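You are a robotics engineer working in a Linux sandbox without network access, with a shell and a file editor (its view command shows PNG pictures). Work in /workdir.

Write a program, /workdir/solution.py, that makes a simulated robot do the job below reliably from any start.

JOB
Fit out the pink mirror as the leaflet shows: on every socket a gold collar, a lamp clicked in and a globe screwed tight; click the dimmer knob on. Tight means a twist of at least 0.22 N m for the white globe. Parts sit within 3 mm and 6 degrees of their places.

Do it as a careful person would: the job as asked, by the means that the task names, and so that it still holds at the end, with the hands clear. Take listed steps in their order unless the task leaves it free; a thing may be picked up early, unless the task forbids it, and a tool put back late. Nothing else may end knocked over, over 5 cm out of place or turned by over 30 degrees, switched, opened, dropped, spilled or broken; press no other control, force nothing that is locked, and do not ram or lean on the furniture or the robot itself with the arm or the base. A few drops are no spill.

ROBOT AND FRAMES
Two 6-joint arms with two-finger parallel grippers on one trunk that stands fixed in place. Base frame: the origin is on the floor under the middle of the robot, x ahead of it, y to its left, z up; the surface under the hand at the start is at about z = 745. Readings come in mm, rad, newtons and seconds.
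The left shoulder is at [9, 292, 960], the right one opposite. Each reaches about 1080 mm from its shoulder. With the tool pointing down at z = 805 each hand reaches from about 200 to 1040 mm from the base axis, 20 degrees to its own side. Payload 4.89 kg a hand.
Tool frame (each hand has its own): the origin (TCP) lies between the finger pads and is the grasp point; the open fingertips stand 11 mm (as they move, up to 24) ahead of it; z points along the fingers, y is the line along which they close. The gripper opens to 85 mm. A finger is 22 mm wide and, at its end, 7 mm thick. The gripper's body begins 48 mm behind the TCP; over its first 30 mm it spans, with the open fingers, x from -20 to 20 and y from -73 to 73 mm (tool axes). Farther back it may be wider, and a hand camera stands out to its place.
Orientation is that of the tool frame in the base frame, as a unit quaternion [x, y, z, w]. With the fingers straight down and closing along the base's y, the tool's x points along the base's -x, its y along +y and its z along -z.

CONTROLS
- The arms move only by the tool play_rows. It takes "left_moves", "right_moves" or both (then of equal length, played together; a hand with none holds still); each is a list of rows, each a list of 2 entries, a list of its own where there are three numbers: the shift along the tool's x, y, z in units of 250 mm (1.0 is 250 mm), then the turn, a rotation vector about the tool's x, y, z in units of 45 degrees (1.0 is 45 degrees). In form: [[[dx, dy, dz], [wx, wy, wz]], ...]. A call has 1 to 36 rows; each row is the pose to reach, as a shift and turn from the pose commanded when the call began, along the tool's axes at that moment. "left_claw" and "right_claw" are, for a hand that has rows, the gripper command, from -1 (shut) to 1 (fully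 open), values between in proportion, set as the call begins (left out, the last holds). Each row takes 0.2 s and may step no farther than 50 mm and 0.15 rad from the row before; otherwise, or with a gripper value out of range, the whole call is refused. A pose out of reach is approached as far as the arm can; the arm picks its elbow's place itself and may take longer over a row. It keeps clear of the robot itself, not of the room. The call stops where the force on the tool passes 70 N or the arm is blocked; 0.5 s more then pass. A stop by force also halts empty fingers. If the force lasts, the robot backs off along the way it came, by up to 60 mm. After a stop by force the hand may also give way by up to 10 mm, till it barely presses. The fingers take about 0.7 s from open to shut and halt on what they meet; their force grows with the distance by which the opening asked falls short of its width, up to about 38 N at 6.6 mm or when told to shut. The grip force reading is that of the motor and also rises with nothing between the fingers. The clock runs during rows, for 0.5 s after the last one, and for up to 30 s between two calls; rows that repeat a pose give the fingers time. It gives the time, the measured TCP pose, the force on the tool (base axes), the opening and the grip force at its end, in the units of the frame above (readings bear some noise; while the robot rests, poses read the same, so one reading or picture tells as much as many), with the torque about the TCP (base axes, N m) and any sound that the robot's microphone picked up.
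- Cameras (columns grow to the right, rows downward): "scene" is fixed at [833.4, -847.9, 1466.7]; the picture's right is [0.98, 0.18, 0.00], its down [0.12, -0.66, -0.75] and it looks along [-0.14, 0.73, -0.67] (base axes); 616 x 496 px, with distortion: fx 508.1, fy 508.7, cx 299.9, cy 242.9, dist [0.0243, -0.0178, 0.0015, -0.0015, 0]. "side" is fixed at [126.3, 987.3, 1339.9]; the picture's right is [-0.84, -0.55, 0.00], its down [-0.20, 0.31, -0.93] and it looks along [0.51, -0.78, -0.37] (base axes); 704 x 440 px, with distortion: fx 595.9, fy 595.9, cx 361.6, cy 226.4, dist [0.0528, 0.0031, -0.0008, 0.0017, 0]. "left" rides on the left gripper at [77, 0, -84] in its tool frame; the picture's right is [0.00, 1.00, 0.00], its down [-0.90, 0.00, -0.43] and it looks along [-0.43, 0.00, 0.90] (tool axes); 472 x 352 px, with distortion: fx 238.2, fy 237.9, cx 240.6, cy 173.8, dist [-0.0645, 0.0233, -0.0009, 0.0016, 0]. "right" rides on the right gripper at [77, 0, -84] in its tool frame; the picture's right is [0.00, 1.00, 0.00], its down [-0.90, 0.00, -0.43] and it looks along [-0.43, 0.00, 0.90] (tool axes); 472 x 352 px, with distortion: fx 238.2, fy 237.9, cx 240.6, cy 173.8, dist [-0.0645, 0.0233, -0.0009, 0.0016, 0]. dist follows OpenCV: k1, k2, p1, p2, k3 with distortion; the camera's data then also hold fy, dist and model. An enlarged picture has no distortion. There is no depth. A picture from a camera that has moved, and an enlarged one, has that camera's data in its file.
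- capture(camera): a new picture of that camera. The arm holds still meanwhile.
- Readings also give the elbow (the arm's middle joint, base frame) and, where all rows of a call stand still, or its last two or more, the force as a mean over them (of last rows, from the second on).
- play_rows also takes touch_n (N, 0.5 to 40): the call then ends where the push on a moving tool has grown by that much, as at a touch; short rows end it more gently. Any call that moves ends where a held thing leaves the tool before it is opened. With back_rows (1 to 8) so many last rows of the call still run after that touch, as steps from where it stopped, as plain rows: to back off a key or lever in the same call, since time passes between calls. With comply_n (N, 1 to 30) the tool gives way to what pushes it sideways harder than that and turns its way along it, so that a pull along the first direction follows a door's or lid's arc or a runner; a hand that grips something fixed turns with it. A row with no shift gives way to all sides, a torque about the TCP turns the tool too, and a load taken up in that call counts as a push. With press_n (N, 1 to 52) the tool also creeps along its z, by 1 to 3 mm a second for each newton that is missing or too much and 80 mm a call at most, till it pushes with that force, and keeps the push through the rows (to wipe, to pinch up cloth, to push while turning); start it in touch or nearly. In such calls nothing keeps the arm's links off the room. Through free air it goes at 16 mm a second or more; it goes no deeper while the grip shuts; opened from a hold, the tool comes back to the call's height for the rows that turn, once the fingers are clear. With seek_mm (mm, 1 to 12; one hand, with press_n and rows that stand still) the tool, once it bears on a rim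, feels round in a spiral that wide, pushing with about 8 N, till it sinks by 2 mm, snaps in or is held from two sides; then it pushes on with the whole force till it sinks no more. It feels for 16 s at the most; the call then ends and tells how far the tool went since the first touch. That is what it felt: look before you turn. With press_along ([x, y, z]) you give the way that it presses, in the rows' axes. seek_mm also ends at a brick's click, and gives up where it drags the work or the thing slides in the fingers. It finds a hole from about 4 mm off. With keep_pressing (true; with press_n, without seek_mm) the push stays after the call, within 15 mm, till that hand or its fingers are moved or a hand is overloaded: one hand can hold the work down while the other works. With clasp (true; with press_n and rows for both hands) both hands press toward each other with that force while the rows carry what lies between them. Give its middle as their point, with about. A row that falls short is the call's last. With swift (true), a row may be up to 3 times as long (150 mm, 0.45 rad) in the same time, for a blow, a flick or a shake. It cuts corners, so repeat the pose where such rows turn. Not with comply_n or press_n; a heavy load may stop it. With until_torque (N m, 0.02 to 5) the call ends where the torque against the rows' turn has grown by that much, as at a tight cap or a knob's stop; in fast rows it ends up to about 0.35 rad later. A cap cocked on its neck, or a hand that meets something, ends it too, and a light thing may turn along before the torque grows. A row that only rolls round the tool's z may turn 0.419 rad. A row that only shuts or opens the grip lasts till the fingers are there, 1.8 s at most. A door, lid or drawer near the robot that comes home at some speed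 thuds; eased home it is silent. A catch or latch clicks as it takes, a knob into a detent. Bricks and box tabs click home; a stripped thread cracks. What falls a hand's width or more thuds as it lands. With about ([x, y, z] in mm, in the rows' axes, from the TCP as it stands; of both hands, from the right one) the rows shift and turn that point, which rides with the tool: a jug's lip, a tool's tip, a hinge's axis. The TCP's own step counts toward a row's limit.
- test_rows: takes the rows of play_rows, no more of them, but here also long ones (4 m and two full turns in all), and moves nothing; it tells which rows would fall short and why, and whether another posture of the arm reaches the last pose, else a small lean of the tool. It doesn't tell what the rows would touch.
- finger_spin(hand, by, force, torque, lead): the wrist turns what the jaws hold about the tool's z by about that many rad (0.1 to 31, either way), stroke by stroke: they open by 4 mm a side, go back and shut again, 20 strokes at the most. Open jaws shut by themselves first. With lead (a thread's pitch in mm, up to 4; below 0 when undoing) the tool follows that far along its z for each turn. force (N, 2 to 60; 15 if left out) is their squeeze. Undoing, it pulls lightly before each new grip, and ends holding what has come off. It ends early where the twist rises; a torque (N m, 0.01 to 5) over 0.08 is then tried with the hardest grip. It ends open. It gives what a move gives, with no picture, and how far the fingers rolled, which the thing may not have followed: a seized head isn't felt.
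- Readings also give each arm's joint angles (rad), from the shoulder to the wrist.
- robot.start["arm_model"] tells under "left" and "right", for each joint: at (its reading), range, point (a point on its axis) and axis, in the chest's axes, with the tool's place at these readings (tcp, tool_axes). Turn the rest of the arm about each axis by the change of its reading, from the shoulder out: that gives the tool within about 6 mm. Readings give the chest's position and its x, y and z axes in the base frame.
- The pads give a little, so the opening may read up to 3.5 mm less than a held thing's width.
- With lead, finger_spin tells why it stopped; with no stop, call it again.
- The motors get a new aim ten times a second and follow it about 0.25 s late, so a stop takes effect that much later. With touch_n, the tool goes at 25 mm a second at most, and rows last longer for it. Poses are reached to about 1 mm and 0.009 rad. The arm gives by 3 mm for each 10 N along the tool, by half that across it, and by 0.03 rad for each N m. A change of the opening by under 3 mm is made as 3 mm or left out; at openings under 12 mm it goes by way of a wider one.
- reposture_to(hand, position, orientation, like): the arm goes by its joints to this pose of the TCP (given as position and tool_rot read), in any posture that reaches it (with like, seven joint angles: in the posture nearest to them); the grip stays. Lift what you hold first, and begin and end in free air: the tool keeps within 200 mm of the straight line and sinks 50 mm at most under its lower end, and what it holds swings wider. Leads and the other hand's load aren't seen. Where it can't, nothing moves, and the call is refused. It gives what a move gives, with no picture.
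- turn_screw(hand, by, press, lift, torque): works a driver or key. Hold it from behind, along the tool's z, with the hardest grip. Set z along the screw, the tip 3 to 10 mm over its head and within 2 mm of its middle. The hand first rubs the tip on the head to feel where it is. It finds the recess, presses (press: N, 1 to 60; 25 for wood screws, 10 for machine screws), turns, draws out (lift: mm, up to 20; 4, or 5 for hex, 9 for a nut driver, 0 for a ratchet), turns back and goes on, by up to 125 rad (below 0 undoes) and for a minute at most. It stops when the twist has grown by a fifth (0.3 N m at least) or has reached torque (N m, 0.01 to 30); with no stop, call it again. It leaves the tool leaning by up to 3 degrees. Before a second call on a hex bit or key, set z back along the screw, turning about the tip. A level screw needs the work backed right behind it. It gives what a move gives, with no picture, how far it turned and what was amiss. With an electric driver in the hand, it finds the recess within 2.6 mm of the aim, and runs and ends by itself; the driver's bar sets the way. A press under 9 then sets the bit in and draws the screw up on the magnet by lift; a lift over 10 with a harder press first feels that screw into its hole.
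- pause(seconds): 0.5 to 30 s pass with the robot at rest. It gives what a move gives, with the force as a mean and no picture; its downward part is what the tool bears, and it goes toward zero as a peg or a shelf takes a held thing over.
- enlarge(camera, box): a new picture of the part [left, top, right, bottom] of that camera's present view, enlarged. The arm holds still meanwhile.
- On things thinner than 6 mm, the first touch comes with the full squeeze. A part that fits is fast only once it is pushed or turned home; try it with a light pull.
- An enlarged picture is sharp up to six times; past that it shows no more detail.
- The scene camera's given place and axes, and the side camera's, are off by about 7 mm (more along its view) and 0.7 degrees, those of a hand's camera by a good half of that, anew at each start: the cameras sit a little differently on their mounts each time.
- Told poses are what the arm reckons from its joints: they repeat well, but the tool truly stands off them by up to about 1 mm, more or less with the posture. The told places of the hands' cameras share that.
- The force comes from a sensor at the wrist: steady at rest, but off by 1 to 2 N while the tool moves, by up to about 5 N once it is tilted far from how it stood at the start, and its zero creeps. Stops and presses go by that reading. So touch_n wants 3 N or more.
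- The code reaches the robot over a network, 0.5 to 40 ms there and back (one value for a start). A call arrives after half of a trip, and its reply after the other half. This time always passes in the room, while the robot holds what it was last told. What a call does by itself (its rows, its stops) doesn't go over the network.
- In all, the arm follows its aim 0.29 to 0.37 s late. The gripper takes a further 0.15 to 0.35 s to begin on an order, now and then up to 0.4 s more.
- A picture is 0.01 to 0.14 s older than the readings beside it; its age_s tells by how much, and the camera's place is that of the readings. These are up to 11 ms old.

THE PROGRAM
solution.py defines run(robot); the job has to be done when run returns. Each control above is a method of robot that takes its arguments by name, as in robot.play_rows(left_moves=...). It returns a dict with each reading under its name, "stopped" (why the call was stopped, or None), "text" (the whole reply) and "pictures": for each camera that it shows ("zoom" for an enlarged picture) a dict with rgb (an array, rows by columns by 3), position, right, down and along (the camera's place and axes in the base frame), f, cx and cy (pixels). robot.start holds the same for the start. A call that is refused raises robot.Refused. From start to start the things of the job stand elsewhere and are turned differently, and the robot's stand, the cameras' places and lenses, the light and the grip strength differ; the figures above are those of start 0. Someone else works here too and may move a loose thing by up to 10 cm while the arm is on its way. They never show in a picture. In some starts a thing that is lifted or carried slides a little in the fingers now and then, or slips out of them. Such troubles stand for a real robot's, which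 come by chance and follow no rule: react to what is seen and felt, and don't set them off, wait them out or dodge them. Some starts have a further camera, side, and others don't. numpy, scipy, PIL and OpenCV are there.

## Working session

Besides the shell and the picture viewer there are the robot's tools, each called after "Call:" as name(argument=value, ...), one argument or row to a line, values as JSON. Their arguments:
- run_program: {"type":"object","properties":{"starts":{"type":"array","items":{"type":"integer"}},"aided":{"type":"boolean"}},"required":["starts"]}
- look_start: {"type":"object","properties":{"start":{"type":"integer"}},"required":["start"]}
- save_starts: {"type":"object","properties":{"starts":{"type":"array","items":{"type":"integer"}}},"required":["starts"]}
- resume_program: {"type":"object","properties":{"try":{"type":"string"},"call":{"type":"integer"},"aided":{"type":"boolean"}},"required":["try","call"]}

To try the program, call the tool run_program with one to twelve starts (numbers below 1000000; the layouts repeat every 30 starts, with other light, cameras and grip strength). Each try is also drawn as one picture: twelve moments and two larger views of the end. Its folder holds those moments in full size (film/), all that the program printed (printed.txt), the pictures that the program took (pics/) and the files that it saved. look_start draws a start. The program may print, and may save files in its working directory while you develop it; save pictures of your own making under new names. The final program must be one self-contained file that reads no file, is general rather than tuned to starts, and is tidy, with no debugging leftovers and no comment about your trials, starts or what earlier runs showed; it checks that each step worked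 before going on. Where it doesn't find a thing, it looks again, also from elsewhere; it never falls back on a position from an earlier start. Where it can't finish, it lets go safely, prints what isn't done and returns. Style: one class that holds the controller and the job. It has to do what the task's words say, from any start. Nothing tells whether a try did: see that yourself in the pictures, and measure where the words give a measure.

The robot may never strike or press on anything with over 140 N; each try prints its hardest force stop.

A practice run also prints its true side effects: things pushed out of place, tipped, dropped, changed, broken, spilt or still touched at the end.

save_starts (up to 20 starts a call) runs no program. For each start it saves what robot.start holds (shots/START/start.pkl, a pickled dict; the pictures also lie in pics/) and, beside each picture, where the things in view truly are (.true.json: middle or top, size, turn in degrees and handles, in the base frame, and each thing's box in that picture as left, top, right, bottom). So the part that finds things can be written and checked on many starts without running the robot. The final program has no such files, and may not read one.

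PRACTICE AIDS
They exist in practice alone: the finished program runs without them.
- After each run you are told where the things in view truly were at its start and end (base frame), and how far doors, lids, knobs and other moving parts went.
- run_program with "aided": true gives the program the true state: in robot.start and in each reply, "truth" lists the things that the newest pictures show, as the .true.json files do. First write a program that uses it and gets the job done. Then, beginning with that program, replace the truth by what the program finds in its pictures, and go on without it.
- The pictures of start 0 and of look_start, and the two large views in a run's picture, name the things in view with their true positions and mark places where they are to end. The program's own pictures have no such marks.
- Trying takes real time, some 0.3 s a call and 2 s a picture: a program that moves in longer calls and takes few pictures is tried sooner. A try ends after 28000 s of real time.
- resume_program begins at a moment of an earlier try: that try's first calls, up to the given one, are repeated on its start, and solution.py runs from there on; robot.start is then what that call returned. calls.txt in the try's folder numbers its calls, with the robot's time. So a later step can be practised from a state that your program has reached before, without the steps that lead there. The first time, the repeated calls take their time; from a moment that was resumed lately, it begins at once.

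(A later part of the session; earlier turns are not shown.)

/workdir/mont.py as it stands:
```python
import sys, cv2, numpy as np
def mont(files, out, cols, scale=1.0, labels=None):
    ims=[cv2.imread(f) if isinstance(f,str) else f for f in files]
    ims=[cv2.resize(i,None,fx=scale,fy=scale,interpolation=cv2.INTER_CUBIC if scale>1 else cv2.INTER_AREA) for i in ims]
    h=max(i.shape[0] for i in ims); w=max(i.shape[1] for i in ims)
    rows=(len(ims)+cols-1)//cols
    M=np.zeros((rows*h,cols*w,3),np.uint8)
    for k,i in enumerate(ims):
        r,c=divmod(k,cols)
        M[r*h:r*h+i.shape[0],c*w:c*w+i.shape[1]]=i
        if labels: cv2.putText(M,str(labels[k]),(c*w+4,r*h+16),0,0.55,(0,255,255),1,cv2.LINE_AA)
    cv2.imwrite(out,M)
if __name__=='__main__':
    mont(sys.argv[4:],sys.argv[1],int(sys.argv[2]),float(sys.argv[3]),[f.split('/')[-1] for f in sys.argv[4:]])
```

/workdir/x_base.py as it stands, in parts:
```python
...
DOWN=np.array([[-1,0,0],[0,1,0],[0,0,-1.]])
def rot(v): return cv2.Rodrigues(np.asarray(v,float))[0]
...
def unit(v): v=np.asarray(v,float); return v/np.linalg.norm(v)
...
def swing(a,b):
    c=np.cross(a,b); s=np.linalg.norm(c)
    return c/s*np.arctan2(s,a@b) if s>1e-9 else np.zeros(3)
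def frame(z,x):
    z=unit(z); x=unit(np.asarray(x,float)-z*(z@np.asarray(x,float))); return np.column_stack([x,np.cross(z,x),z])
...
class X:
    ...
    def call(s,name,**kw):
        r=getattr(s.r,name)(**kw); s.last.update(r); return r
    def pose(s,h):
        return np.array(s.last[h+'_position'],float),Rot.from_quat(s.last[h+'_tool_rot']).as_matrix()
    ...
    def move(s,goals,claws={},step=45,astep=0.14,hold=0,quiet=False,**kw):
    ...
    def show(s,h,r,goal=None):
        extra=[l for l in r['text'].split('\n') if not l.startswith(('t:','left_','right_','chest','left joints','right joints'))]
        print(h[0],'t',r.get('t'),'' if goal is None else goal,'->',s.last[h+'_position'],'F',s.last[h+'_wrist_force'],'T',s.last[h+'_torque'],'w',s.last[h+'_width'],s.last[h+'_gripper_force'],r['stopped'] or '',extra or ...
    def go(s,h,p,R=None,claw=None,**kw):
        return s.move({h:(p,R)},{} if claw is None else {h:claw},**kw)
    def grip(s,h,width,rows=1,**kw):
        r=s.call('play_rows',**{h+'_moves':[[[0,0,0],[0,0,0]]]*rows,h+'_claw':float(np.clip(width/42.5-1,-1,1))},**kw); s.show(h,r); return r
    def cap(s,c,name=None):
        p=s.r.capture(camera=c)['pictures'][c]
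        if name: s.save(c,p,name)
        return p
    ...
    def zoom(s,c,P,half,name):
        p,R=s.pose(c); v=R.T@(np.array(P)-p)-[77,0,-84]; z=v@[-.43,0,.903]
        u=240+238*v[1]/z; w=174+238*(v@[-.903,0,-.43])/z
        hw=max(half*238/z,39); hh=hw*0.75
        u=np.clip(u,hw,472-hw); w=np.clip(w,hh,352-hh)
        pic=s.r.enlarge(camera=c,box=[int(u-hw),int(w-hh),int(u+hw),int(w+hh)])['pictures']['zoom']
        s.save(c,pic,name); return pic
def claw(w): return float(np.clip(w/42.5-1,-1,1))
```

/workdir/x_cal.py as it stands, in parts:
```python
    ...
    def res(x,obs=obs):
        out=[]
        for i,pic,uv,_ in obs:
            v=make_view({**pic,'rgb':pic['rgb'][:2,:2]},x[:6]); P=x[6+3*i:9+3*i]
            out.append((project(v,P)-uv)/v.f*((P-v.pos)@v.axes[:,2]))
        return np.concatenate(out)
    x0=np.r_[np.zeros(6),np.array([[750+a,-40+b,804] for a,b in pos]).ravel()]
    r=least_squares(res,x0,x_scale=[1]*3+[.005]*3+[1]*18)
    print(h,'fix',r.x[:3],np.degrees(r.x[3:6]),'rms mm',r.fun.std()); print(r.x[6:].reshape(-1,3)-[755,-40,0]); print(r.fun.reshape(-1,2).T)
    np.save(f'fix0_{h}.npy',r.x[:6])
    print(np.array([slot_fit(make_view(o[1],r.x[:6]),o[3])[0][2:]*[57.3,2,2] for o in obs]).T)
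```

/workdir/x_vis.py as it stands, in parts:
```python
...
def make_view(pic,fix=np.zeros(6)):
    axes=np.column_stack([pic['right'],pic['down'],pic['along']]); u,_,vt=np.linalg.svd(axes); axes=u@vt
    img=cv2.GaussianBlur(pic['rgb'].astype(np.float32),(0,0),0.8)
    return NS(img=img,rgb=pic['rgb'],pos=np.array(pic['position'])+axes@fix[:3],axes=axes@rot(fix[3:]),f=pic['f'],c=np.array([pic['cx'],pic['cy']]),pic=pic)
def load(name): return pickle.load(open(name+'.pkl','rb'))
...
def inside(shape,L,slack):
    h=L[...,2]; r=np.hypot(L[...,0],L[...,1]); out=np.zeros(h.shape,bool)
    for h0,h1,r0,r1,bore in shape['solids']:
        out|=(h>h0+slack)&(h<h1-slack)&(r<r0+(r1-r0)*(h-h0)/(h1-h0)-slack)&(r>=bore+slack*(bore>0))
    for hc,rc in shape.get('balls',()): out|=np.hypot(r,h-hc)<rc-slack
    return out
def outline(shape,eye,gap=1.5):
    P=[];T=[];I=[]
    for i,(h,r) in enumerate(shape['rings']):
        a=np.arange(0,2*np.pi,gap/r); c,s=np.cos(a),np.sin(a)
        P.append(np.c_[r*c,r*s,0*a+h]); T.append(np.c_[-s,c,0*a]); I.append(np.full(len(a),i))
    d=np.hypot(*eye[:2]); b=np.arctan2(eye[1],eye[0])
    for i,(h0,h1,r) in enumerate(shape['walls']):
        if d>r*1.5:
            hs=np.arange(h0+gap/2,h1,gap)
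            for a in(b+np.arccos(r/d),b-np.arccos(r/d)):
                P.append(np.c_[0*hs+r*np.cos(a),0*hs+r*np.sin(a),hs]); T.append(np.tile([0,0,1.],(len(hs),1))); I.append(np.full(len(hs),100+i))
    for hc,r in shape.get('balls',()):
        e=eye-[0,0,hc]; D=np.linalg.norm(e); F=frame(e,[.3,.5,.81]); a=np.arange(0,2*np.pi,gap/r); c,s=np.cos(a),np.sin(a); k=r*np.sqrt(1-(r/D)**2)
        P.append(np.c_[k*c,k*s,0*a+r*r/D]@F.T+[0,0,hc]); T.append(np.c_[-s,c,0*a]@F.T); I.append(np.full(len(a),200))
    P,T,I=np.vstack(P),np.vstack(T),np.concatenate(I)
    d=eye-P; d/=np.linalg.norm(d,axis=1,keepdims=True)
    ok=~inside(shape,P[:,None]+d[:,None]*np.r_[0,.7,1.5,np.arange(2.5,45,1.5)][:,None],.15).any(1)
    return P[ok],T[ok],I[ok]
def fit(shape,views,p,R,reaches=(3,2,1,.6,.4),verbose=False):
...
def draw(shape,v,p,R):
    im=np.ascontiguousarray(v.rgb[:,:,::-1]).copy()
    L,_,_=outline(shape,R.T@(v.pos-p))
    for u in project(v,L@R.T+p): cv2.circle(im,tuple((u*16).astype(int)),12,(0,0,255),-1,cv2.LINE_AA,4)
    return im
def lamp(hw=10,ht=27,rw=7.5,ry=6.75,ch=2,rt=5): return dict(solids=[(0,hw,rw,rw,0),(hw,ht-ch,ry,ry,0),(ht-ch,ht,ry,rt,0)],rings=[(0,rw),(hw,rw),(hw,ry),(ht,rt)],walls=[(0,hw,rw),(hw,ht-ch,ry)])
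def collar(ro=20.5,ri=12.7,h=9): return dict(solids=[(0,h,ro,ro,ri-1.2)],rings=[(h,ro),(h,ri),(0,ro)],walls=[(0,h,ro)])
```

View /workdir/v/a.png

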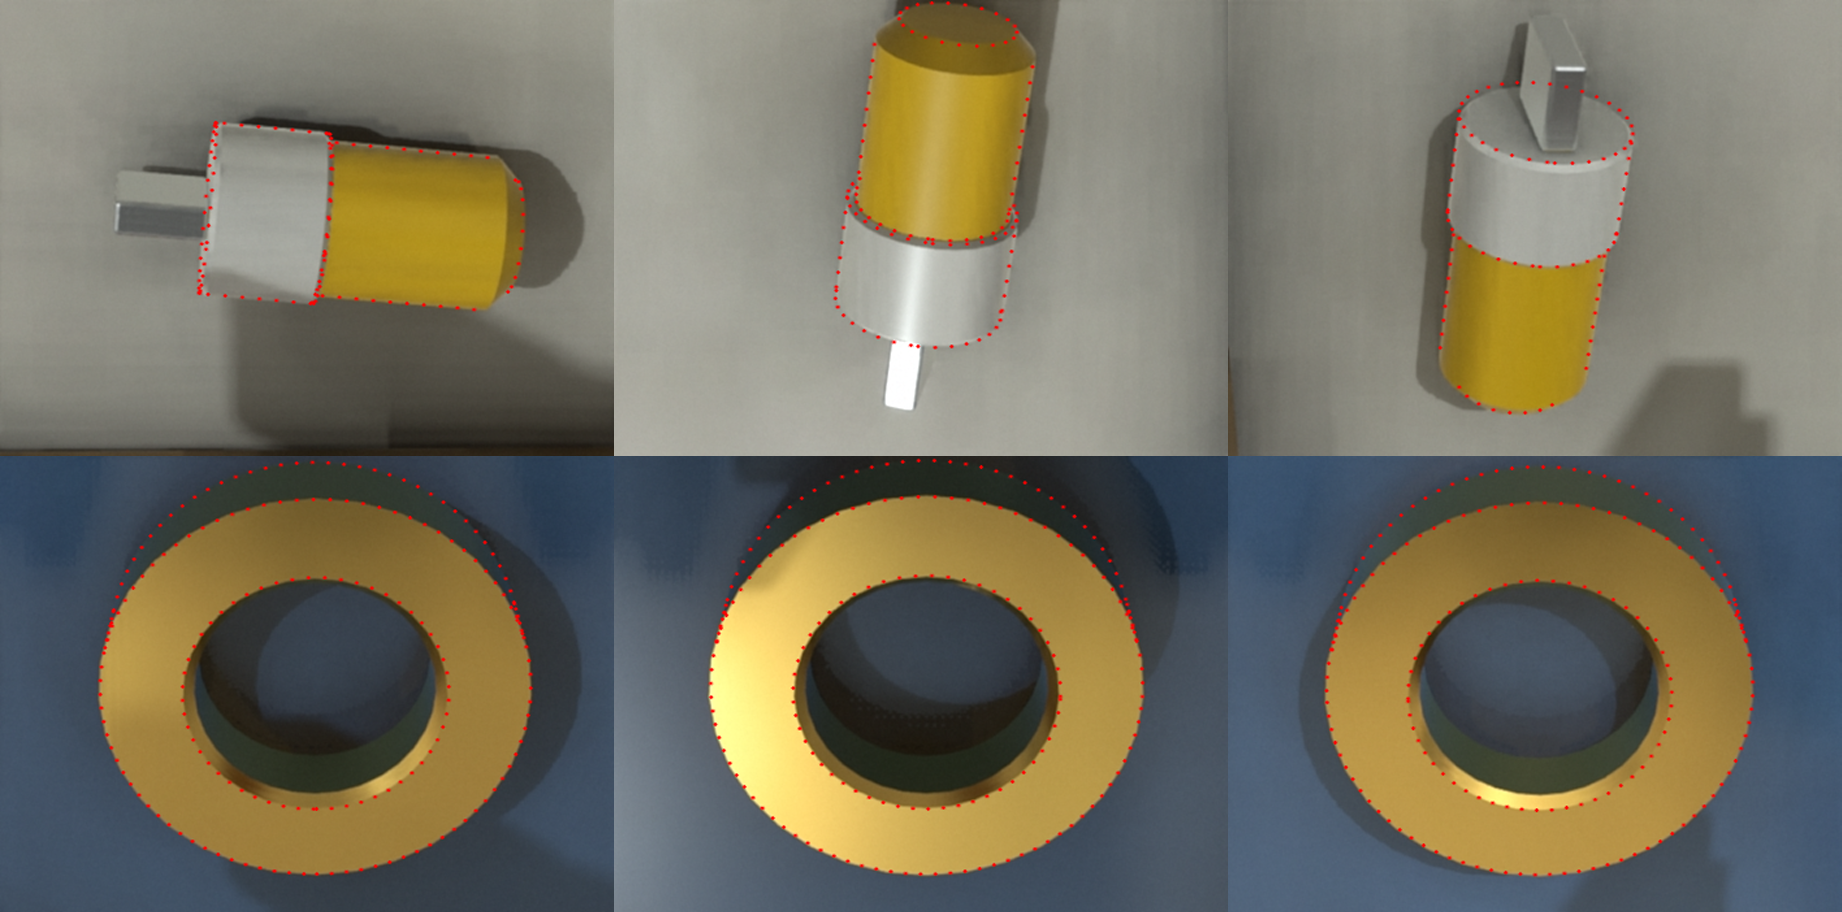

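```bash
cd /workdir; python3 - <<'E'
s=open('x_vis.py').read()
s=s.replace("""    for hc,rc in shape.get('balls',()): out|=""","""    for h0,h1,a,b in shape.get('boxes',()): out|=(h>h0+slack)&(h<h1-slack)&(abs(L[...,0])<a-slack)&(abs(L[...,1])<b-slack)
    for hc,rc in shape.get('balls',()): out|=""")
s=s.replace("""    P,T,I=np.vstack(P)""","""    for h0,h1,a,b in shape.get('boxes',()):
        segs=[((sa*a,sb*b,h0),(sa*a,sb*b,h1)) for sa in(1,-1) for sb in(1,-1)]+[((-a,sb*b,h),(a,sb*b,h)) for sb in(1,-1) for h in(h0,h1)]+[((sa*a,-b,h),(sa*a,b,h)) for sa in(1,-1) for h in(h0,h1)]
        for A,B in np.array(segs,float):
            n=int(np.linalg.norm(B-A)/gap*2); P.append(A+np.outer((np.arange(n)+.5)/n,B-A)); T.append(np.tile(unit(B-A),(n,1))); I.append(np.full(n,300))
    P,T,I=np.vstack(P)""")
s=s.replace("def lamp(hw=10,ht=27,rw=7.5,ry=6.75,ch=2,rt=5): return dict(","def lamp(hw=10,ht=27,rw=7.5,ry=6.9,ch=2,rt=5,bl=8,ba=5,bb=1.4): return dict(boxes=[(-bl,0,ba,bb)],")
s+='''
def globe(r=22,hc=31,rn=15,hn=15,rb=11): return dict(solids=[(0,hn,rn,rn,0)],balls=[(hc,r)],rings=[(0,rn),(0,rb)],walls=[(0,hn,rn)])
'''
open('x_vis.py','w').write(s)
s=open('x_cal.py').read()
s=s.replace("return np.concatenate(out)","return np.concatenate(out+[(x[8::3]-804)*3])").replace("print(r.fun.reshape(-1,2).T)","").replace("1]*18)","1]*18,loss='cauchy',f_scale=.2)").replace("    print(np.array([slot","    if 0: print(np.array([slot")
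open('x_cal.py','w').write(s)
E
python3 x_cal.py; cat > x_m1.py <<'E'
from x_vis import *
from mont import mont
fix=np.load('fix0_left.npy')
V=[make_view(load(f'runs/006_start0/lamp_{i}'),fix) for i in range(3)]
a=unit([.13,1,-.05]); p,R,q=fit(lamp(),V,np.array([586,124,752.])-a*9.5,frame(a,[0,0,1]))
print(p,R,q); ims=[draw(lamp(),v,p,R) for v in V]
fix=np.load('fix0_right.npy')
V=[make_view(load(f'runs/003_start0/d_globe{i}'),fix) for i in('','2')]
for v,c,a in zip(V,([898,-241,775],[863,-339,775]),([0,1,.14],[-1,0,.14])):
    a=unit(a); p,R,q=fit(globe(),[v],np.array(c)-a*26.5,frame(a,[0,0,1]),(5,3,2,1,.5)); print(p+R[:,2]*26.5,p+R[:,2]*31,R[:,2],q)
    ims+=[draw(globe(),v,p,R)]
mont(ims,'v/a.png',3,1.1)
E
python3 x_m1.py
```

```text
left fix [-0.73  2.24 -0.2 ] [0.29 0.36 0.39] rms mm 0.14314243184654948
[[ -78.22 -115.51  804.  ]
 [ -78.13  114.52  803.99]
 [  -0.15 -115.51  804.  ]
 [  -0.21  114.49  804.  ]
 [  77.93 -115.35  804.  ]
 [  77.82  114.5   804.  ]]
right fix [ 4.64 -0.56  0.69] [ 0.24 -0.09  0.29] rms mm 0.22610498820937439
[[ -77.03 -115.09  804.  ]
 [ -77.06  114.97  804.  ]
 [   0.77 -115.28  804.  ]
 [   0.76  114.99  804.  ]
 [  78.98 -115.28  804.  ]
 [  78.72  114.38  804.  ]]
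[584.86 114.46 752.24] [[-0.19  0.97  0.12]
 [ 0.06 -0.12  0.99]
 [ 0.98  0.19 -0.04]] 0.7562333
[ 897.72 -241.69  775.21] [ 897.13 -237.27  775.82] [-0.13  0.98  0.13] 0.79358757
[ 862.09 -338.61  776.57] [ 857.68 -338.25  777.39] [-0.98  0.08  0.18] 0.9292572
```

View /workdir/v/a.png

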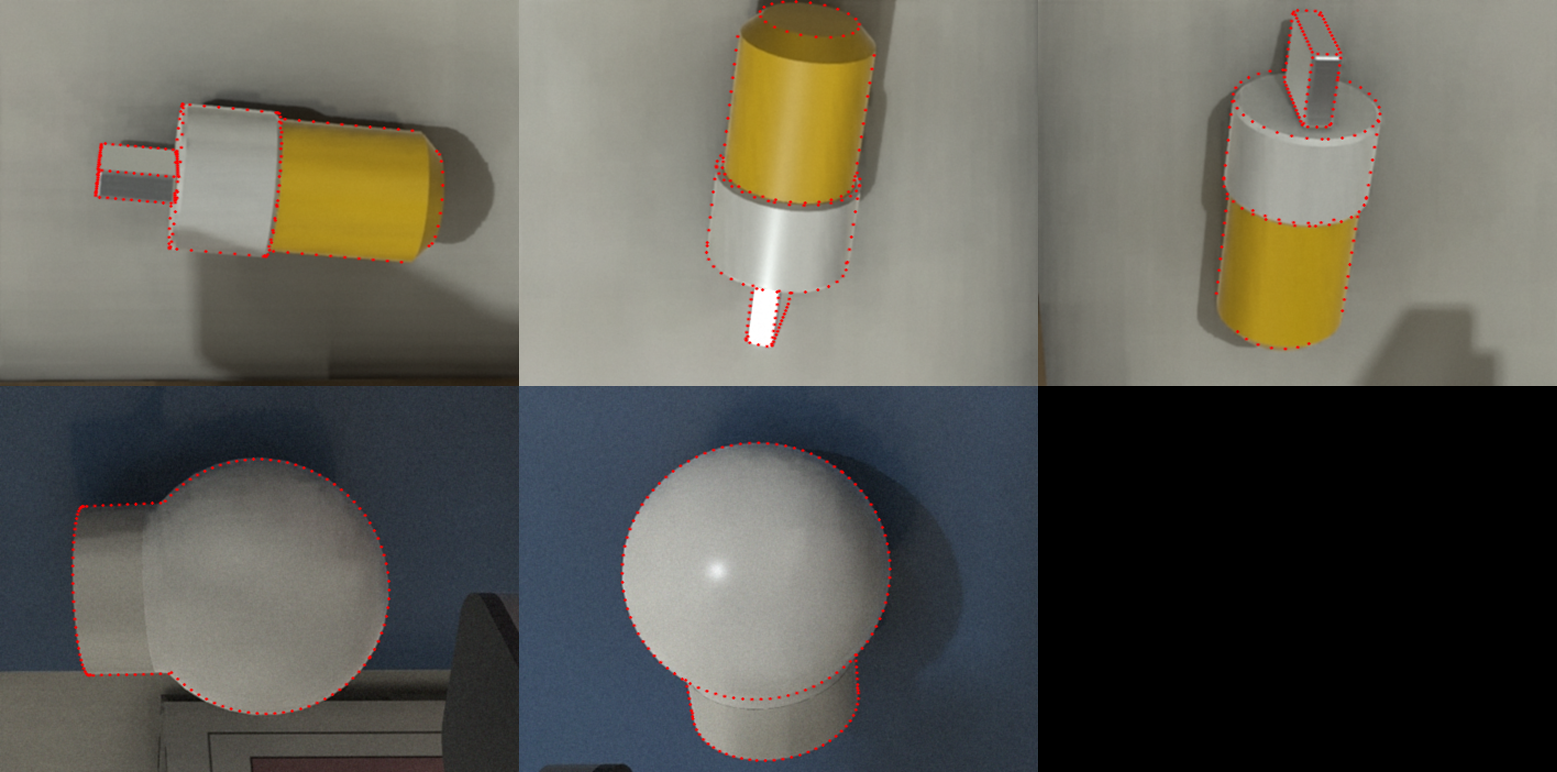

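```bash
cd /workdir
cat > x_exp.py <<'E'
import sys; sys.path.insert(0,'/workdir')
from x_vis import *
FIX={h:np.load(f'/workdir/fix0_{h}.npy') for h in('left','right')}
S2=np.sqrt(.5)
def exact(x,h,p,R,**kw):
    x.go(h,p,R,hold=2,quiet=True,**kw); x.go(h,p,R,hold=2)
def look(x,h,P,half,name): return make_view(x.zoom(h,P,half,name),FIX[h])
def rel(x,h,p,R):
    tp,tR=x.pose(h); return tR.T@(p-tp),tR.T@R
def world(x,h,g):
    tp,tR=x.pose(h); return tp+tR@g[0],tR@g[1]
E
cat > solution.py <<'E'
import sys; sys.path.insert(0,'/workdir')
from x_exp import *
def run(robot):
    x=X(robot); h='left'; S=np.array([677.7,-155.2,804])
    x.go('right',[520,-400,960],quiet=True)
    x.go(h,[806,233,830],DOWN,claw=claw(60),hold=2,quiet=True); x.go(h,[806,233,777.5],step=20,quiet=True); x.grip(h,30)
    x.go(h,[806,233,860],quiet=True); x.go(h,[677,-155.5,835],hold=2,quiet=True); x.go(h,[677,-155.5,790],touch_n=4,step=5,quiet=True); x.grip(h,58); x.go(h,[677,-155,880],quiet=True)
    p=np.array([584.86,114.46,752.24]); R=frame([.12,.99,-.04],[-.19,.06,.98]); a=R[:,2]
    RA=frame([0,0,-1],-a)
    x.go(h,[p[0],p[1],820],RA,claw=claw(32),hold=2,quiet=True); exact(x,h,[p[0],p[1],770.5],RA); x.grip(h,0)
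    g=rel(x,h,p,R); print('grip',g)
    x.go(h,[p[0],p[1],860],hold=2)
    v=look(x,h,world(x,h,g)[0],22,'inA'); p1,R1,q=fit(lamp(),[v],*world(x,h,g)); print('own fit',rel(x,h,p1,R1),q); cv2.imwrite('inA_d.png',draw(lamp(),v,p1,R1))
    H=np.array([520,0,860.]); RA=frame([0,-S2,-S2],[0,S2,-S2]); RB=frame([0,S2,-S2],[-1,0,0])
    x.move({'left':(H-RA@g[0],RA),'right':(H-RB[:,2]*90,RB)},{'right':claw(32)},hold=3)
    p,R=world(x,h,g)
    v=look(x,'right',p,22,'preB'); v2=look(x,h,p,22,'preA'); p1,R1,q=fit(lamp(),[v,v2],p,R); print('both fit',p1-p,rel(x,h,p1,R1),q); cv2.imwrite('preB_d.png',draw(lamp(),v,p1,R1))
    RB=frame(-R1[:,2],[-1,0,0])
    exact(x,'right',p1+R1[:,2]*37.3,RB); x.cap('scene','ho_s'); x.cap('right','ho_r'); x.grip('right',0); x.show('left',x.last)
    gb=rel(x,'right',p1,R1); print('gb',gb)
    x.grip('left',40); x.go('left',x.pose('left')[0]-RA[:,2]*25,hold=2,claw=1); x.show('right',x.last)
    p,R=world(x,'right',gb)
    v=look(x,'right',p,22,'postB'); v2=look(x,h,p,22,'postA'); p1,R1,q=fit(lamp(),[v,v2],p,R); gb=rel(x,'right',p1,R1); print('post fit',gb,q); cv2.imwrite('postB_d.png',draw(lamp(),v,p1,R1)); cv2.imwrite('postA_d.png',draw(lamp(),v2,p1,R1))
    for vv in(v,v2): print('single',rel(x,'right',*fit(lamp(),[vv],p1,R1)[:2])[0])
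    x.go('left',[520,250,980],DOWN,quiet=True)
    Rs=[frame([0,0,1],[0,s,0])@gb[1].T for s in(1,-1)]; Rt=min(Rs,key=lambda r:r[0,0]); print(Rt)
    pickle.dump((gb,Rt),open('/workdir/gb.pkl','wb'))
    exact(x,'right',S+[0,0,40]-Rt@gb[0],Rt); look(x,'right',S+[0,0,10],25,'over')
    exact(x,'right',S+[0,0,11]-Rt@gb[0],Rt); look(x,'right',S+[0,0,10],25,'over2')
    x.go('right',S+[0,0,-3]-Rt@gb[0],Rt,touch_n=4,step=2); print('depth',world(x,'right',gb)[0]-S)
    r=x.call('play_rows',right_moves=[[[0,0,0],[0,0,0]]]*12,press_n=25); x.show('right',r); print('depth',world(x,'right',gb)[0]-S)
    look(x,'right',S+[0,0,10],25,'pressed')
    x.go('right',x.pose('right')[0]+[0,0,6],step=1,touch_n=5); print('depth',world(x,'right',gb)[0]-S)
    x.grip('right',35); x.go('right',S+[0,0,90],hold=2); look(x,'right',S+[0,0,10],25,'lampin')
E
```

```text
(no output)
```

Call:
run_program(
  starts=[0],
  aided=true,
)

```text
start 0: the program ran to its end; ended at 56 s after 42 calls; force stops 0; side effects: none; picture: runs/007_start0/film.png
truly, at the start (base frame, mm): pink vanity mirror middle [755.0, -40.0, 779.0], turned -90.0 degrees; gold collar middle [919.0, 333.0, 758.0], turned -170.0 degrees; gold collar middle [919.0, 240.0, 758.0], turned 84.0 degrees; gold collar middle [880.0, 161.0, 758.0], turned -90.0 degrees; gold collar middle [806.0, 305.0, 758.0], turned -90.0 degrees; gold collar middle [806.0, 233.0, 758.0], turned -90.0 degrees; gold collar middle [780.0, 150.0, 758.0], turned 141.0 degrees; yellow lamp capsule middle [855.0, 271.0, 761.0], turned -19.0 degrees; white globe middle [898.0, -241.0, 775.0], turned -172.0 degrees; yellow lamp capsule middle [747.0, 268.0, 761.0], turned -56.0 degrees; white globe middle [863.0, -339.0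, 775.0], turned -94.0 degrees; yellow lamp capsule middle [727.0, 143.0, 761.0], turned 53.0 degrees; white globe middle [879.0, -467.0, 766.0], turned -59.0 degrees; yellow lamp capsule middle [643.0, 244.0, 761.0], turned 15.0 degrees; white globe middle [775.0, -240.0, 781.0], turned -90.0 degrees; yellow lamp capsule middle [586.0, 124.0, 752.0], turned 160.0 degrees
truly, at the end (base frame, mm): pink vanity mirror middle [755.0, -40.0, 779.0], turned -90.0 degrees; gold collar middle [919.0, 333.0, 758.0], turned -170.0 degrees; gold collar middle [919.0, 240.0, 758.0], turned 83.0 degrees; gold collar middle [880.0, 161.0, 758.0], turned -90.0 degrees; gold collar middle [806.0, 305.0, 758.0], turned -90.0 degrees; gold collar middle [677.0, -156.0, 788.0], turned -90.0 degrees; gold collar middle [780.0, 150.0, 758.0], turned 141.0 degrees; yellow lamp capsule middle [855.0, 271.0, 761.0], turned -19.0 degrees; white globe middle [898.0, -241.0, 775.0], turned -172.0 degrees; yellow lamp capsule middle [747.0, 268.0, 761.0], turned -56.0 degrees; white globe middle [863.0, -339.0, 775.0], turned -94.0 degrees; yellow lamp capsule middle [727.0, 143.0, 761.0], turned 55.0 degrees; white globe middle [879.0, -467.0, 766.0], turned -59.0 degrees; yellow lamp capsule middle [643.0, 244.0, 761.0], turned 15.0 degrees; white globe middle [775.0, -240.0, 781.0], turned -90.0 degrees; yellow lamp capsule middle [677.0, -155.0, 814.0], turned 91.0 degrees
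 13.3  872.66] -> [519.1, 13.4, 872.8] F [0.1, 3.1, 2.3] T [-0.05, 0.0, -0.03] w 14.8 37.3  
r t 30.5 [520.   -63.64 923.64] -> [519.9, -63.9, 923.5] F [2.1, -0.3, -0.9] T [0.1, 0.21, 0.21] w 31.9 0.1  
both fit [-0.39 -1.27  0.38] (array([-1.62, -0.02, 18.99]), array([[-0.02, -0.04, -1.  ],
       [ 0.2 , -0.98,  0.04],
       [-0.98, -0.2 ,  0.03]])) 0.64384556
r t 33.2 [520.37 -28.13 886.38] -> [520.1, -28.1, 887.1] F [2.3, 0.6, -1.1] T [-0.02, 0.25, 0.23] w 31.9 0.0  
r t 34.4  -> [520.1, -28.0, 887.2] F [2.3, 1.0, -0.8] T [-0.01, 0.25, 0.26] w 13.2 38.0  
l t 34.4  -> [519.2, 13.1, 872.6] F [0.3, 2.3, 2.1] T [0.03, 0.01, -0.05] w 14.8 37.9  
gb (array([-0.36, -0.82, 37.76]), array([[-0.21,  0.98,  0.  ],
       [ 0.98,  0.21,  0.  ],
       [ 0.  ,  0.  , -1.  ]]))
l t 35.6  -> [519.2, 13.2, 872.6] F [0.1, 2.8, 2.5] T [-0.01, -0.02, -0.02] w 40.3 0.1  
l t 37.4 [519.2   30.88 890.28] -> [519.4, 31.0, 890.8] F [0.4, 2.5, 3.0] T [0.06, 0.02, -0.06] w 85.1 0.0  
r t 37.4  -> [520.2, -28.2, 887.1] F [2.3, 0.7, -1.2] T [0.0, 0.23, 0.24] w 13.2 37.9  
post fit (array([-0.37, -0.87, 37.99]), array([[-0.22,  0.98,  0.03],
       [ 0.98,  0.22,  0.  ],
       [-0.  ,  0.03, -1.  ]])) 0.6262304
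single [ 1.11 -0.97 33.58]
single [-0.39 -0.12 38.45]
[[-0.98 -0.22 -0.03]
 [-0.22  0.98 -0.  ]
 [ 0.03  0.   -1.  ]]
r t 44.1 [ 678.14 -154.32  881.99] -> [678.3, -154.4, 882.0] F [0.0, 0.1, 0.3] T [-0.03, 0.01, -0.01] w 13.2 37.7  
r t 46.6 [ 678.14 -154.32  852.99] -> [678.3, -153.3, 852.9] F [0.4, 0.4, 0.7] T [-0.06, 0.04, 0.02] w 13.2 37.6  
r t 48.0 [ 678.14 -154.32  838.99] -> [678.3, -154.6, 850.0] F [0.0, -0.3, 0.6] T [0.03, -0.02, -0.01] w 13.2 38.5 stopped in row 4 (right hand): the force on the tool changed by as much as was asked; the commanded pose now lies on the row's line, as far along as the tool got ["stopped in row 4 (right hand): the force on the tool changed by as much as was asked; the commanded pose now lies on the row's line, as far along as the tool got"]
depth [ 0.23 -0.12  8.01]
r t 51.0  -> [678.5, -154.6, 841.0] F [-3.8, -4.3, 23.7] T [-0.11, 0.1, 0.02] w 13.2 37.3  ['heard: snap']
depth [ 0.59 -0.26 -0.99]
r t 52.8 [ 678.5 -154.6  847. ] -> [678.5, -154.6, 841.0] F [-0.4, -3.2, 10.7] T [-0.09, 0.0, 0.03] w 13.2 37.9  
depth [ 0.59 -0.26 -0.99]
r t 54.5  -> [678.4, -154.7, 841.1] F [0.3, 0.1, 1.1] T [-0.02, 0.05, 0.02] w 35.3 0.0  
r t 55.9 [ 677.7 -155.2  894. ] -> [677.1, -155.0, 889.0] F [0.2, 0.2, 0.3] T [-0.04, 0.01, 0.01] w 35.3 0.0
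```

```bash
cd /workdir; cd runs/007_start0; head -12 printed.txt | cut -c1-130; tail -2 calls.txt; python3 ../../mont.py ../../v/a.png 4 1 inA_d.png preB_d.png ho_r.png postB_d.png postA_d.png over.png over2.png lampin.png
cd /workdir; python3 - <<'E'
s=open('x_base.py').read()
s=s.replace("""extra=[l for l in r['text'].split('\\n') if not l.startswith(('t:',""","""extra=[l for l in r['text'].split('\\n') if l!=r['stopped'] and not l.startswith(('t:',""").replace("r['stopped'] or ''","(r['stopped'] or '').replace('the commanded pose now lies on the row','').replace('as far along as the tool got','')")
open('x_base.py','w').write(s)
E
cat > solution.py <<'E'
import sys; sys.path.insert(0,'/workdir')
from x_exp import *
def run(robot):
    x=X(robot); h='right'; S=np.array([677,-155.5,804])
    x.call('pause',seconds=.5)
    c=np.array([857.7,-338.2,776.3]); a=unit([-.98,.08,.14]); p=c-31*a; R=frame(a,[0,0,1])
    RA=frame([0,0,-1],-a)
    x.go(h,[c[0],c[1],890],RA,claw=claw(62),hold=2,quiet=True); exact(x,h,[c[0],c[1],784],RA); x.grip(h,0)
    g=rel(x,h,p,R); print('grip',g[0],g[1][:,2])
    x.go(h,[c[0],c[1],880],hold=2)
    v=look(x,h,world(x,h,g)[0]+a*25,40,'inA'); p1,R1,q=fit(globe(),[v],*world(x,h,g)); print('own fit',rel(x,h,p1,R1)[0],rel(x,h,p1,R1)[1][:,2],q); cv2.imwrite('inA_d.png',draw(globe(),v,p1,R1))
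    H=np.array([520,0,880.]); RA=frame([0,S2,-S2],[0,-S2,-S2]); RB=frame([0,-S2,-S2],[-1,0,0])
    x.move({'right':(H-RA@g[0],RA),'left':(H-RB[:,2]*120,RB)},{'left':claw(62)},hold=3)
    p,R=world(x,h,g); C=p+R[:,2]*25
    v=look(x,'left',C,40,'preB'); v2=look(x,h,C,40,'preA'); p1,R1,q=fit(globe(),[v,v2],p,R); print('both fit',p1-p,rel(x,h,p1,R1)[1][:,2],q); cv2.imwrite('preB_d.png',draw(globe(),v,p1,R1))
    RB=frame(-R1[:,2],[-1,0,0])
    exact(x,'left',p1+R1[:,2]*39,RB); x.cap('side','ho_s'); x.cap('left','ho_r'); x.grip('left',0); x.show('right',x.last)
    gb=rel(x,'left',p1,R1); print('gb',gb[0],gb[1][:,2])
    x.grip('right',62); x.go('right',x.pose('right')[0]-RA[:,2]*45,hold=2); x.show('left',x.last)
    p,R=world(x,'left',gb); C=p+R[:,2]*25
    v=look(x,'left',C,40,'postB'); v2=look(x,h,C,40,'postA'); p1,R1,q=fit(globe(),[v,v2],p,R); gb=rel(x,'left',p1,R1); print('post fit',gb[0],gb[1][:,2],q); cv2.imwrite('postB_d.png',draw(globe(),v,p1,R1)); cv2.imwrite('postA_d.png',draw(globe(),v2,p1,R1))
    x.go('right',[520,-400,980],DOWN,quiet=True)
    h='left'; Rt=rot(swing(DOWN@gb[1][:,2],np.array([0,0,1.])))@DOWN
    exact(x,h,S+[0,0,40]-Rt@gb[0],Rt); look(x,h,S+[0,0,50],45,'over')
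    x.go(h,S+[0,0,-12]-Rt@gb[0],Rt,touch_n=4,step=4); print('depth',world(x,h,gb)[0]-S)
    x.cap('scene','set_s')
    for k in range(4):
        r=x.call('finger_spin',hand=h,by=8,force=15,torque=0.3,lead=2.0); x.show(h,r); print('depth',world(x,h,gb)[0]-S)
        if k==0: print({k:v for k,v in r.items() if k not in('text','truth') and 'right' not in k})
        print([ (t['centre'],t['yaw'],t['tilt']) for t in robot.capture(camera='scene')['truth'] if 'globe' in t['name'] and t['centre'][0]<700])
        if 'twist' in r['text']: break
    x.go(h,S+[0,0,120],hold=2,claw=1); look(x,h,S+[0,0,20],45,'done')
E
```

```text
l t 6.4  -> [806.0, 233.0, 777.9] F [0.1, 0.0, -0.1] T [-0.01, 0.01, 0.0] w 40.9 35.8  
l t 14.0  -> [677.0, -155.8, 808.2] F [-0.5, 0.6, 0.8] T [-0.08, -0.08, 0.01] w 58.0 0.1  
l t 20.8 [584.86 114.46 770.5 ] -> [585.2, 114.0, 770.6] F [-0.1, 0.4, -0.3] T [-0.07, -0.02, 0.0] w 31.9 0.1  
l t 22.6  -> [585.1, 114.0, 770.6] F [-0.1, -0.3, 0.2] T [0.04, -0.02, 0.0] w 14.8 37.7  
grip (array([-0.45,  0.37, 18.36]), array([[-0.04, -0.01, -1.  ],
       [ 0.19, -0.98, -0.  ],
       [-0.98, -0.19,  0.04]]))
l t 24.0 [584.86 114.46 860.  ] -> [584.9, 114.9, 860.2] F [0.0, 0.2, 0.4] T [-0.04, 0.0, 0.01] w 14.8 37.3  
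own fit (array([-2.35, -0.12, 20.19]), array([[ 0.  , -0.01, -1.  ],
       [ 0.21, -0.98,  0.01],
       [-0.98, -0.21, -0.  ]])) 0.68705267
l t 30.5 [519.63  13.3  872.66] -> [519.1, 13.4, 872.8] F [0.1, 3.1, 2.3] T [-0.05, 0.0, -0.03] w 14.8 37.3  
41 55.9 s play_rows
42 55.9 s enlarge
```

View /workdir/v/a.png

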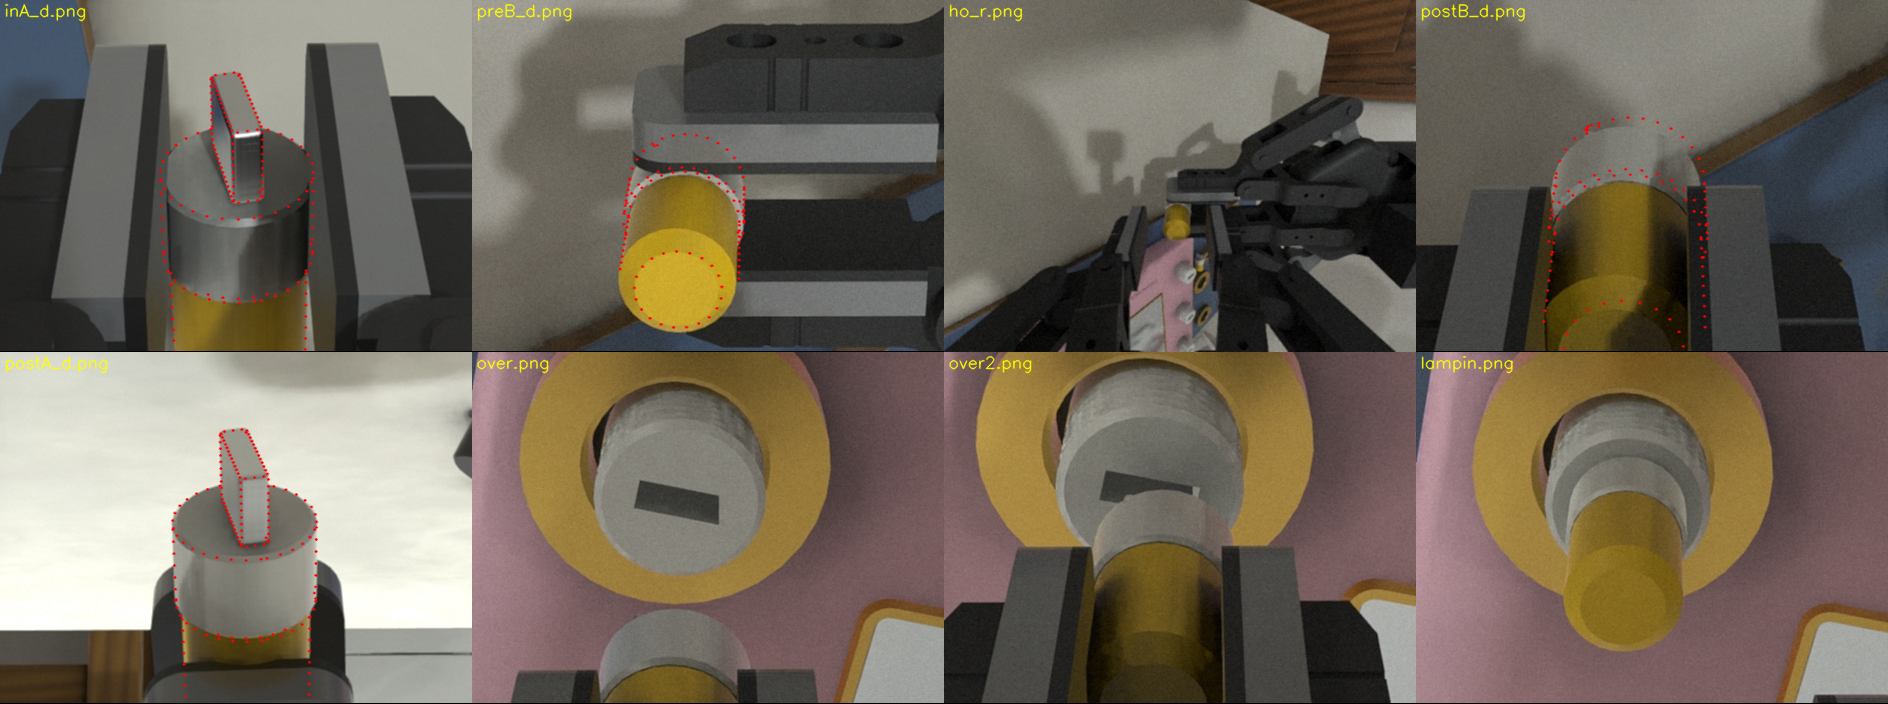

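Call:
resume_program(
  try="007_start0",
  call=41,
  aided=true,
)

```text
start 0: the program ran to its end; ended at 143 s after 41 calls; force stops 0; side effects: none; picture: runs/008_start0/film.png
truly, at the start (base frame, mm): pink vanity mirror middle [755.0, -40.0, 779.0], turned -90.0 degrees; gold collar middle [919.0, 333.0, 758.0], turned -170.0 degrees; gold collar middle [919.0, 240.0, 758.0], turned 84.0 degrees; gold collar middle [880.0, 161.0, 758.0], turned -90.0 degrees; gold collar middle [806.0, 305.0, 758.0], turned -90.0 degrees; gold collar middle [806.0, 233.0, 758.0], turned -90.0 degrees; gold collar middle [780.0, 150.0, 758.0], turned 141.0 degrees; yellow lamp capsule middle [855.0, 271.0, 761.0], turned -19.0 degrees; white globe middle [898.0, -241.0, 775.0], turned -172.0 degrees; yellow lamp capsule middle [747.0, 268.0, 761.0], turned -56.0 degrees; white globe middle [863.0, -339.0, 775.0], turned -94.0 degrees; yellow lamp capsule middle [727.0, 143.0, 761.0], turned 53.0 degrees; white globe middle [879.0, -467.0, 766.0], turned -59.0 degrees; yellow lamp capsule middle [643.0, 244.0, 761.0], turned 15.0 degrees; white globe middle [775.0, -240.0, 781.0], turned -90.0 degrees; yellow lamp capsule middle [586.0, 124.0, 752.0], turned 160.0 degrees
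truly, at the end (base frame, mm): pink vanity mirror middle [755.0, -40.0, 779.0], turned -90.0 degrees; gold collar middle [919.0, 333.0, 758.0], turned -170.0 degrees; gold collar middle [919.0, 240.0, 758.0], turned 84.0 degrees; gold collar middle [880.0, 161.0, 758.0], turned -90.0 degrees; gold collar middle [806.0, 305.0, 758.0], turned -90.0 degrees; gold collar middle [677.0, -156.0, 788.0], turned -90.0 degrees; gold collar middle [780.0, 150.0, 758.0], turned 141.0 degrees; yellow lamp capsule middle [855.0, 271.0, 761.0], turned -19.0 degrees; white globe middle [898.0, -241.0, 775.0], turned -172.0 degrees; yellow lamp capsule middle [747.0, 268.0, 761.0], turned -56.0 degrees; white globe middle [684.0, -234.0, 775.0], turned -51.0 degrees; yellow lamp capsule middle [727.0, 143.0, 761.0], turned 59.0 degrees; white globe middle [879.0, -467.0, 766.0], turned -59.0 degrees; yellow lamp capsule middle [643.0, 244.0, 761.0], turned 15.0 degrees; white globe middle [800.0, -363.0, 775.0], turned -147.0 degrees; yellow lamp capsule middle [677.0, -155.0, 814.0], turned 91.0 degrees
44.8 38.0  
gb [ 0.44  0.02 39.71] [ 0. -0. -1.]
r t 103.3  -> [521.5, 10.5, 911.3] F [2.6, 0.2, -1.2] T [0.07, 0.29, 0.27] w 62.4 0.1  
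r t 104.8 [521.5  -21.32 943.12] -> [521.8, -21.3, 943.1] F [2.0, 0.1, -1.4] T [0.1, 0.24, 0.17] w 62.4 0.1  
l t 104.8  -> [522.9, 24.8, 914.6] F [0.0, 2.0, 2.0] T [-0.06, -0.05, 0.02] w 42.8 37.7  
post fit [-0.53  1.76 39.56] [ 0.04 -0.05 -1.  ] 0.3802033
l t 111.5 [ 678.14 -155.3   883.59] -> [677.7, -155.4, 884.3] F [0.0, 0.3, 0.0] T [-0.05, 0.01, 0.0] w 42.8 37.6  
l t 112.9 [ 678.14 -155.3   831.59] -> [677.9, -155.1, 874.1] F [-0.1, 0.9, 1.6] T [-0.09, 0.0, 0.0] w 42.8 37.7 stopped in row 5 (left hand): the force on the tool changed by as much as was asked; 's line,  
depth [-0.47  0.1  30.52]
l t 135.3  -> [677.5, -155.2, 870.9] F [0.2, 0.4, 1.2] T [-0.06, 0.02, 0.01] w 0.0 31.0 the grip shut on nothing ['fingers rolled: 3.142', 'strokes: 2', 'stopped: the grip shut on nothing']
depth [-0.71  0.24 27.31]
{'stopped': 'the grip shut on nothing', 't': 135.3, 'left_position': [677.5, -155.2, 870.9], 'left_tool_rot': [0.004, 0.999, -0.023, -0.022], 'left_wrist_force': [0.2, 0.4, 1.2], 'left_mean force': [0.12, 0.5, 1.09], 'left_torque': [-0.06, 0.02, 0.01], 'left_width': 0.0, 'left_gripper_force': 31.0, 'left_joint angles': [0.572, 0.972, 0.0, 0.819, 1.778, 1.51, 0.564], 'left_elbow': [350.8, 224.1, 1199.0], 'chest position': [0.0, -0.1, 960.1], 'chest axes': [[1.0, 0.0, 0.0], [0.0, 1.0, 0.0], [0.0, 0.0, 1.0]], 'fingers rolled': 3.142, 'strokes': 2, 'pictures': {}}
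[([684.0, -234.0, 775.0], -51.0, 82)]
l t 137.4  -> [677.5, -155.2, 870.9] F [0.1, 0.5, 1.1] T [-0.06, 0.02, 0.01] w 0.0 30.1 the jaws are shut, and hold nothing ['fingers rolled: 0.0', 'strokes: 0', 'stopped: the jaws are shut, and hold nothing']
depth [-0.71  0.24 27.31]
[([684.0, -234.0, 775.0], -51.0, 82)]
l t 139.6  -> [677.5, -155.2, 870.9] F [0.2, 0.4, 1.0] T [-0.05, 0.01, 0.01] w 0.0 30.6 the jaws are shut, and hold nothing ['fingers rolled: 0.0', 'strokes: 0', 'stopped: the jaws are shut, and hold nothing']
depth [-0.71  0.24 27.31]
[([684.0, -234.0, 775.0], -51.0, 82)]
l t 141.7  -> [677.5, -155.2, 870.9] F [0.4, 0.6, 0.9] T [-0.08, 0.05, 0.01] w 0.0 31.2 the jaws are shut, and hold nothing ['fingers rolled: 0.0', 'strokes: 0', 'stopped: the jaws are shut, and hold nothing']
depth [-0.71  0.24 27.31]
[([684.0, -234.0, 775.0], -51.0, 82)]
l t 143.1 [ 677.  -155.5  924. ] -> [677.0, -155.4, 924.0] F [0.2, 0.4, 0.4] T [-0.05, 0.01, 0.0] w 85.1 0.0
```

```bash
cd /workdir; cd runs/008_start0; head -12 printed.txt | cut -c1-130; cat calls.txt | tr '\n' ';' ; python3 ../../mont.py ../../v/a.png 4 1 inA_d.png preB_d.png ho_r.png postB_d.png postA_d.png over.png done.png
```

```text
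r t 84.8 [ 857.7 -338.2  784. ] -> [858.2, -339.6, 784.5] F [0.5, 0.1, 0.8] T [0.0, 0.07, -0.01] w 61.9 0.1  ['right hand out of r
r t 86.7  -> [858.3, -339.4, 785.6] F [-0.2, 0.0, 3.5] T [0.02, -0.04, 0.01] w 44.8 37.7  
grip [29.92  1.66 13.79] [-0.99 -0.09 -0.14]
r t 88.3 [ 857.7 -338.2  880. ] -> [857.5, -338.3, 879.5] F [0.2, -0.2, 0.1] T [0.03, 0.02, 0.0] w 44.8 37.7  
own fit [26.43  1.49 18.48] [-0.95 -0.03 -0.3 ] 0.39113885
r t 97.2 [521.66  11.4  910.9 ] -> [521.2, 10.7, 911.5] F [2.2, -0.2, -0.7] T [0.02, 0.24, 0.2] w 44.8 37.0  
l t 97.2 [520.    84.85 964.85] -> [519.9, 84.7, 965.2] F [0.2, 3.0, 2.3] T [-0.05, 0.01, -0.02] w 61.9 0.1  
both fit [-1.49  5.07  0.72] [-0.97 -0.13 -0.23] 0.31772193
l t 99.9 [523.03  24.72 914.2 ] -> [523.7, 24.8, 914.7] F [0.0, 1.7, 1.9] T [-0.06, -0.05, 0.03] w 62.4 0.0  
l t 101.9  -> [523.7, 25.1, 914.7] F [-0.4, 2.5, 2.0] T [-0.1, -0.11, 0.12] w 42.8 37.9  
r t 101.9  -> [521.5, 10.4, 911.3] F [2.6, -0.3, -1.5] T [0.11, 0.29, 0.22] w 44.8 38.0  
gb [ 0.44  0.02 39.71] [ 0. -0. -1.]
1 1.2 s play_rows;2 4.0 s play_rows;3 5.2 s play_rows;4 6.4 s play_rows;5 7.4 s play_rows;6 10.4 s play_rows;7 12.6 s play_rows;8 14.0 s play_rows;9 15.0 s play_rows;10 18.2 s play_rows;11 19.6 s play_rows;12 20.8 s play_rows;13 22.6 s play_rows;14 24.0 s play_rows;15 24.0 s enlarge;16 28.7 s play_rows;17 30.5 s play_rows;18 30.5 s enlarge;19 30.5 s enlarge;20 32.0 s play_rows;21 33.2 s play_rows;22 33.2 s capture;23 33.2 s capture;24 34.4 s play_rows;25 35.6 s play_rows;26 37.4 s play_rows;27 37.4 s enlarge;28 37.5 s enlarge;29 40.7 s play_rows;30 43.0 s play_rows;31 44.1 s play_rows;32 44.2 s enlarge;33 45.4 s play_rows;34 46.6 s play_rows;35 46.6 s enlarge;36 48.0 s play_rows;37 51.0 s play_rows;38 51.0 s enlarge;39 52.8 s play_rows;40 54.5 s play_rows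;41 55.9 s play_rows;42 56.9 s pause;43 61.6 s play_rows;44 63.2 s play_rows;45 67.8 s play_rows;46 72.4 s play_rows;47 74.0 s play_rows;48 78.6 s play_rows;49 83.2 s play_rows;50 84.8 s play_rows;51 86.7 s play_rows;52 88.3 s play_rows;53 88.3 s enlarge;54 93.0 s play_rows;55 97.2 s play_rows;56 97.2 s enlarge;57 97.2 s enlarge;58 98.7 s play_rows;59 99.9 s play_rows;60 99.9 s capture;61 99.9 s capture;62 101.9 s play_rows;63 103.3 s play_rows;64 104.8 s play_rows;65 104.8 s enlarge;66 104.8 s enlarge;67 108.0 s play_rows;68 110.2 s play_rows;69 111.5 s play_rows;70 111.5 s enlarge;71 112.9 s play_rows;72 113.0 s capture;73 135.3 s finger_spin;74 135.3 s capture;75 137.4 s finger_spin;76 137.4 s capture;77 139.6 s finger_spin;78 139.6 s capture;79 141.7 s finger_spin;80 141.7 s capture;81 143.1 s play_rows;82 143.1 s enlarge;
```

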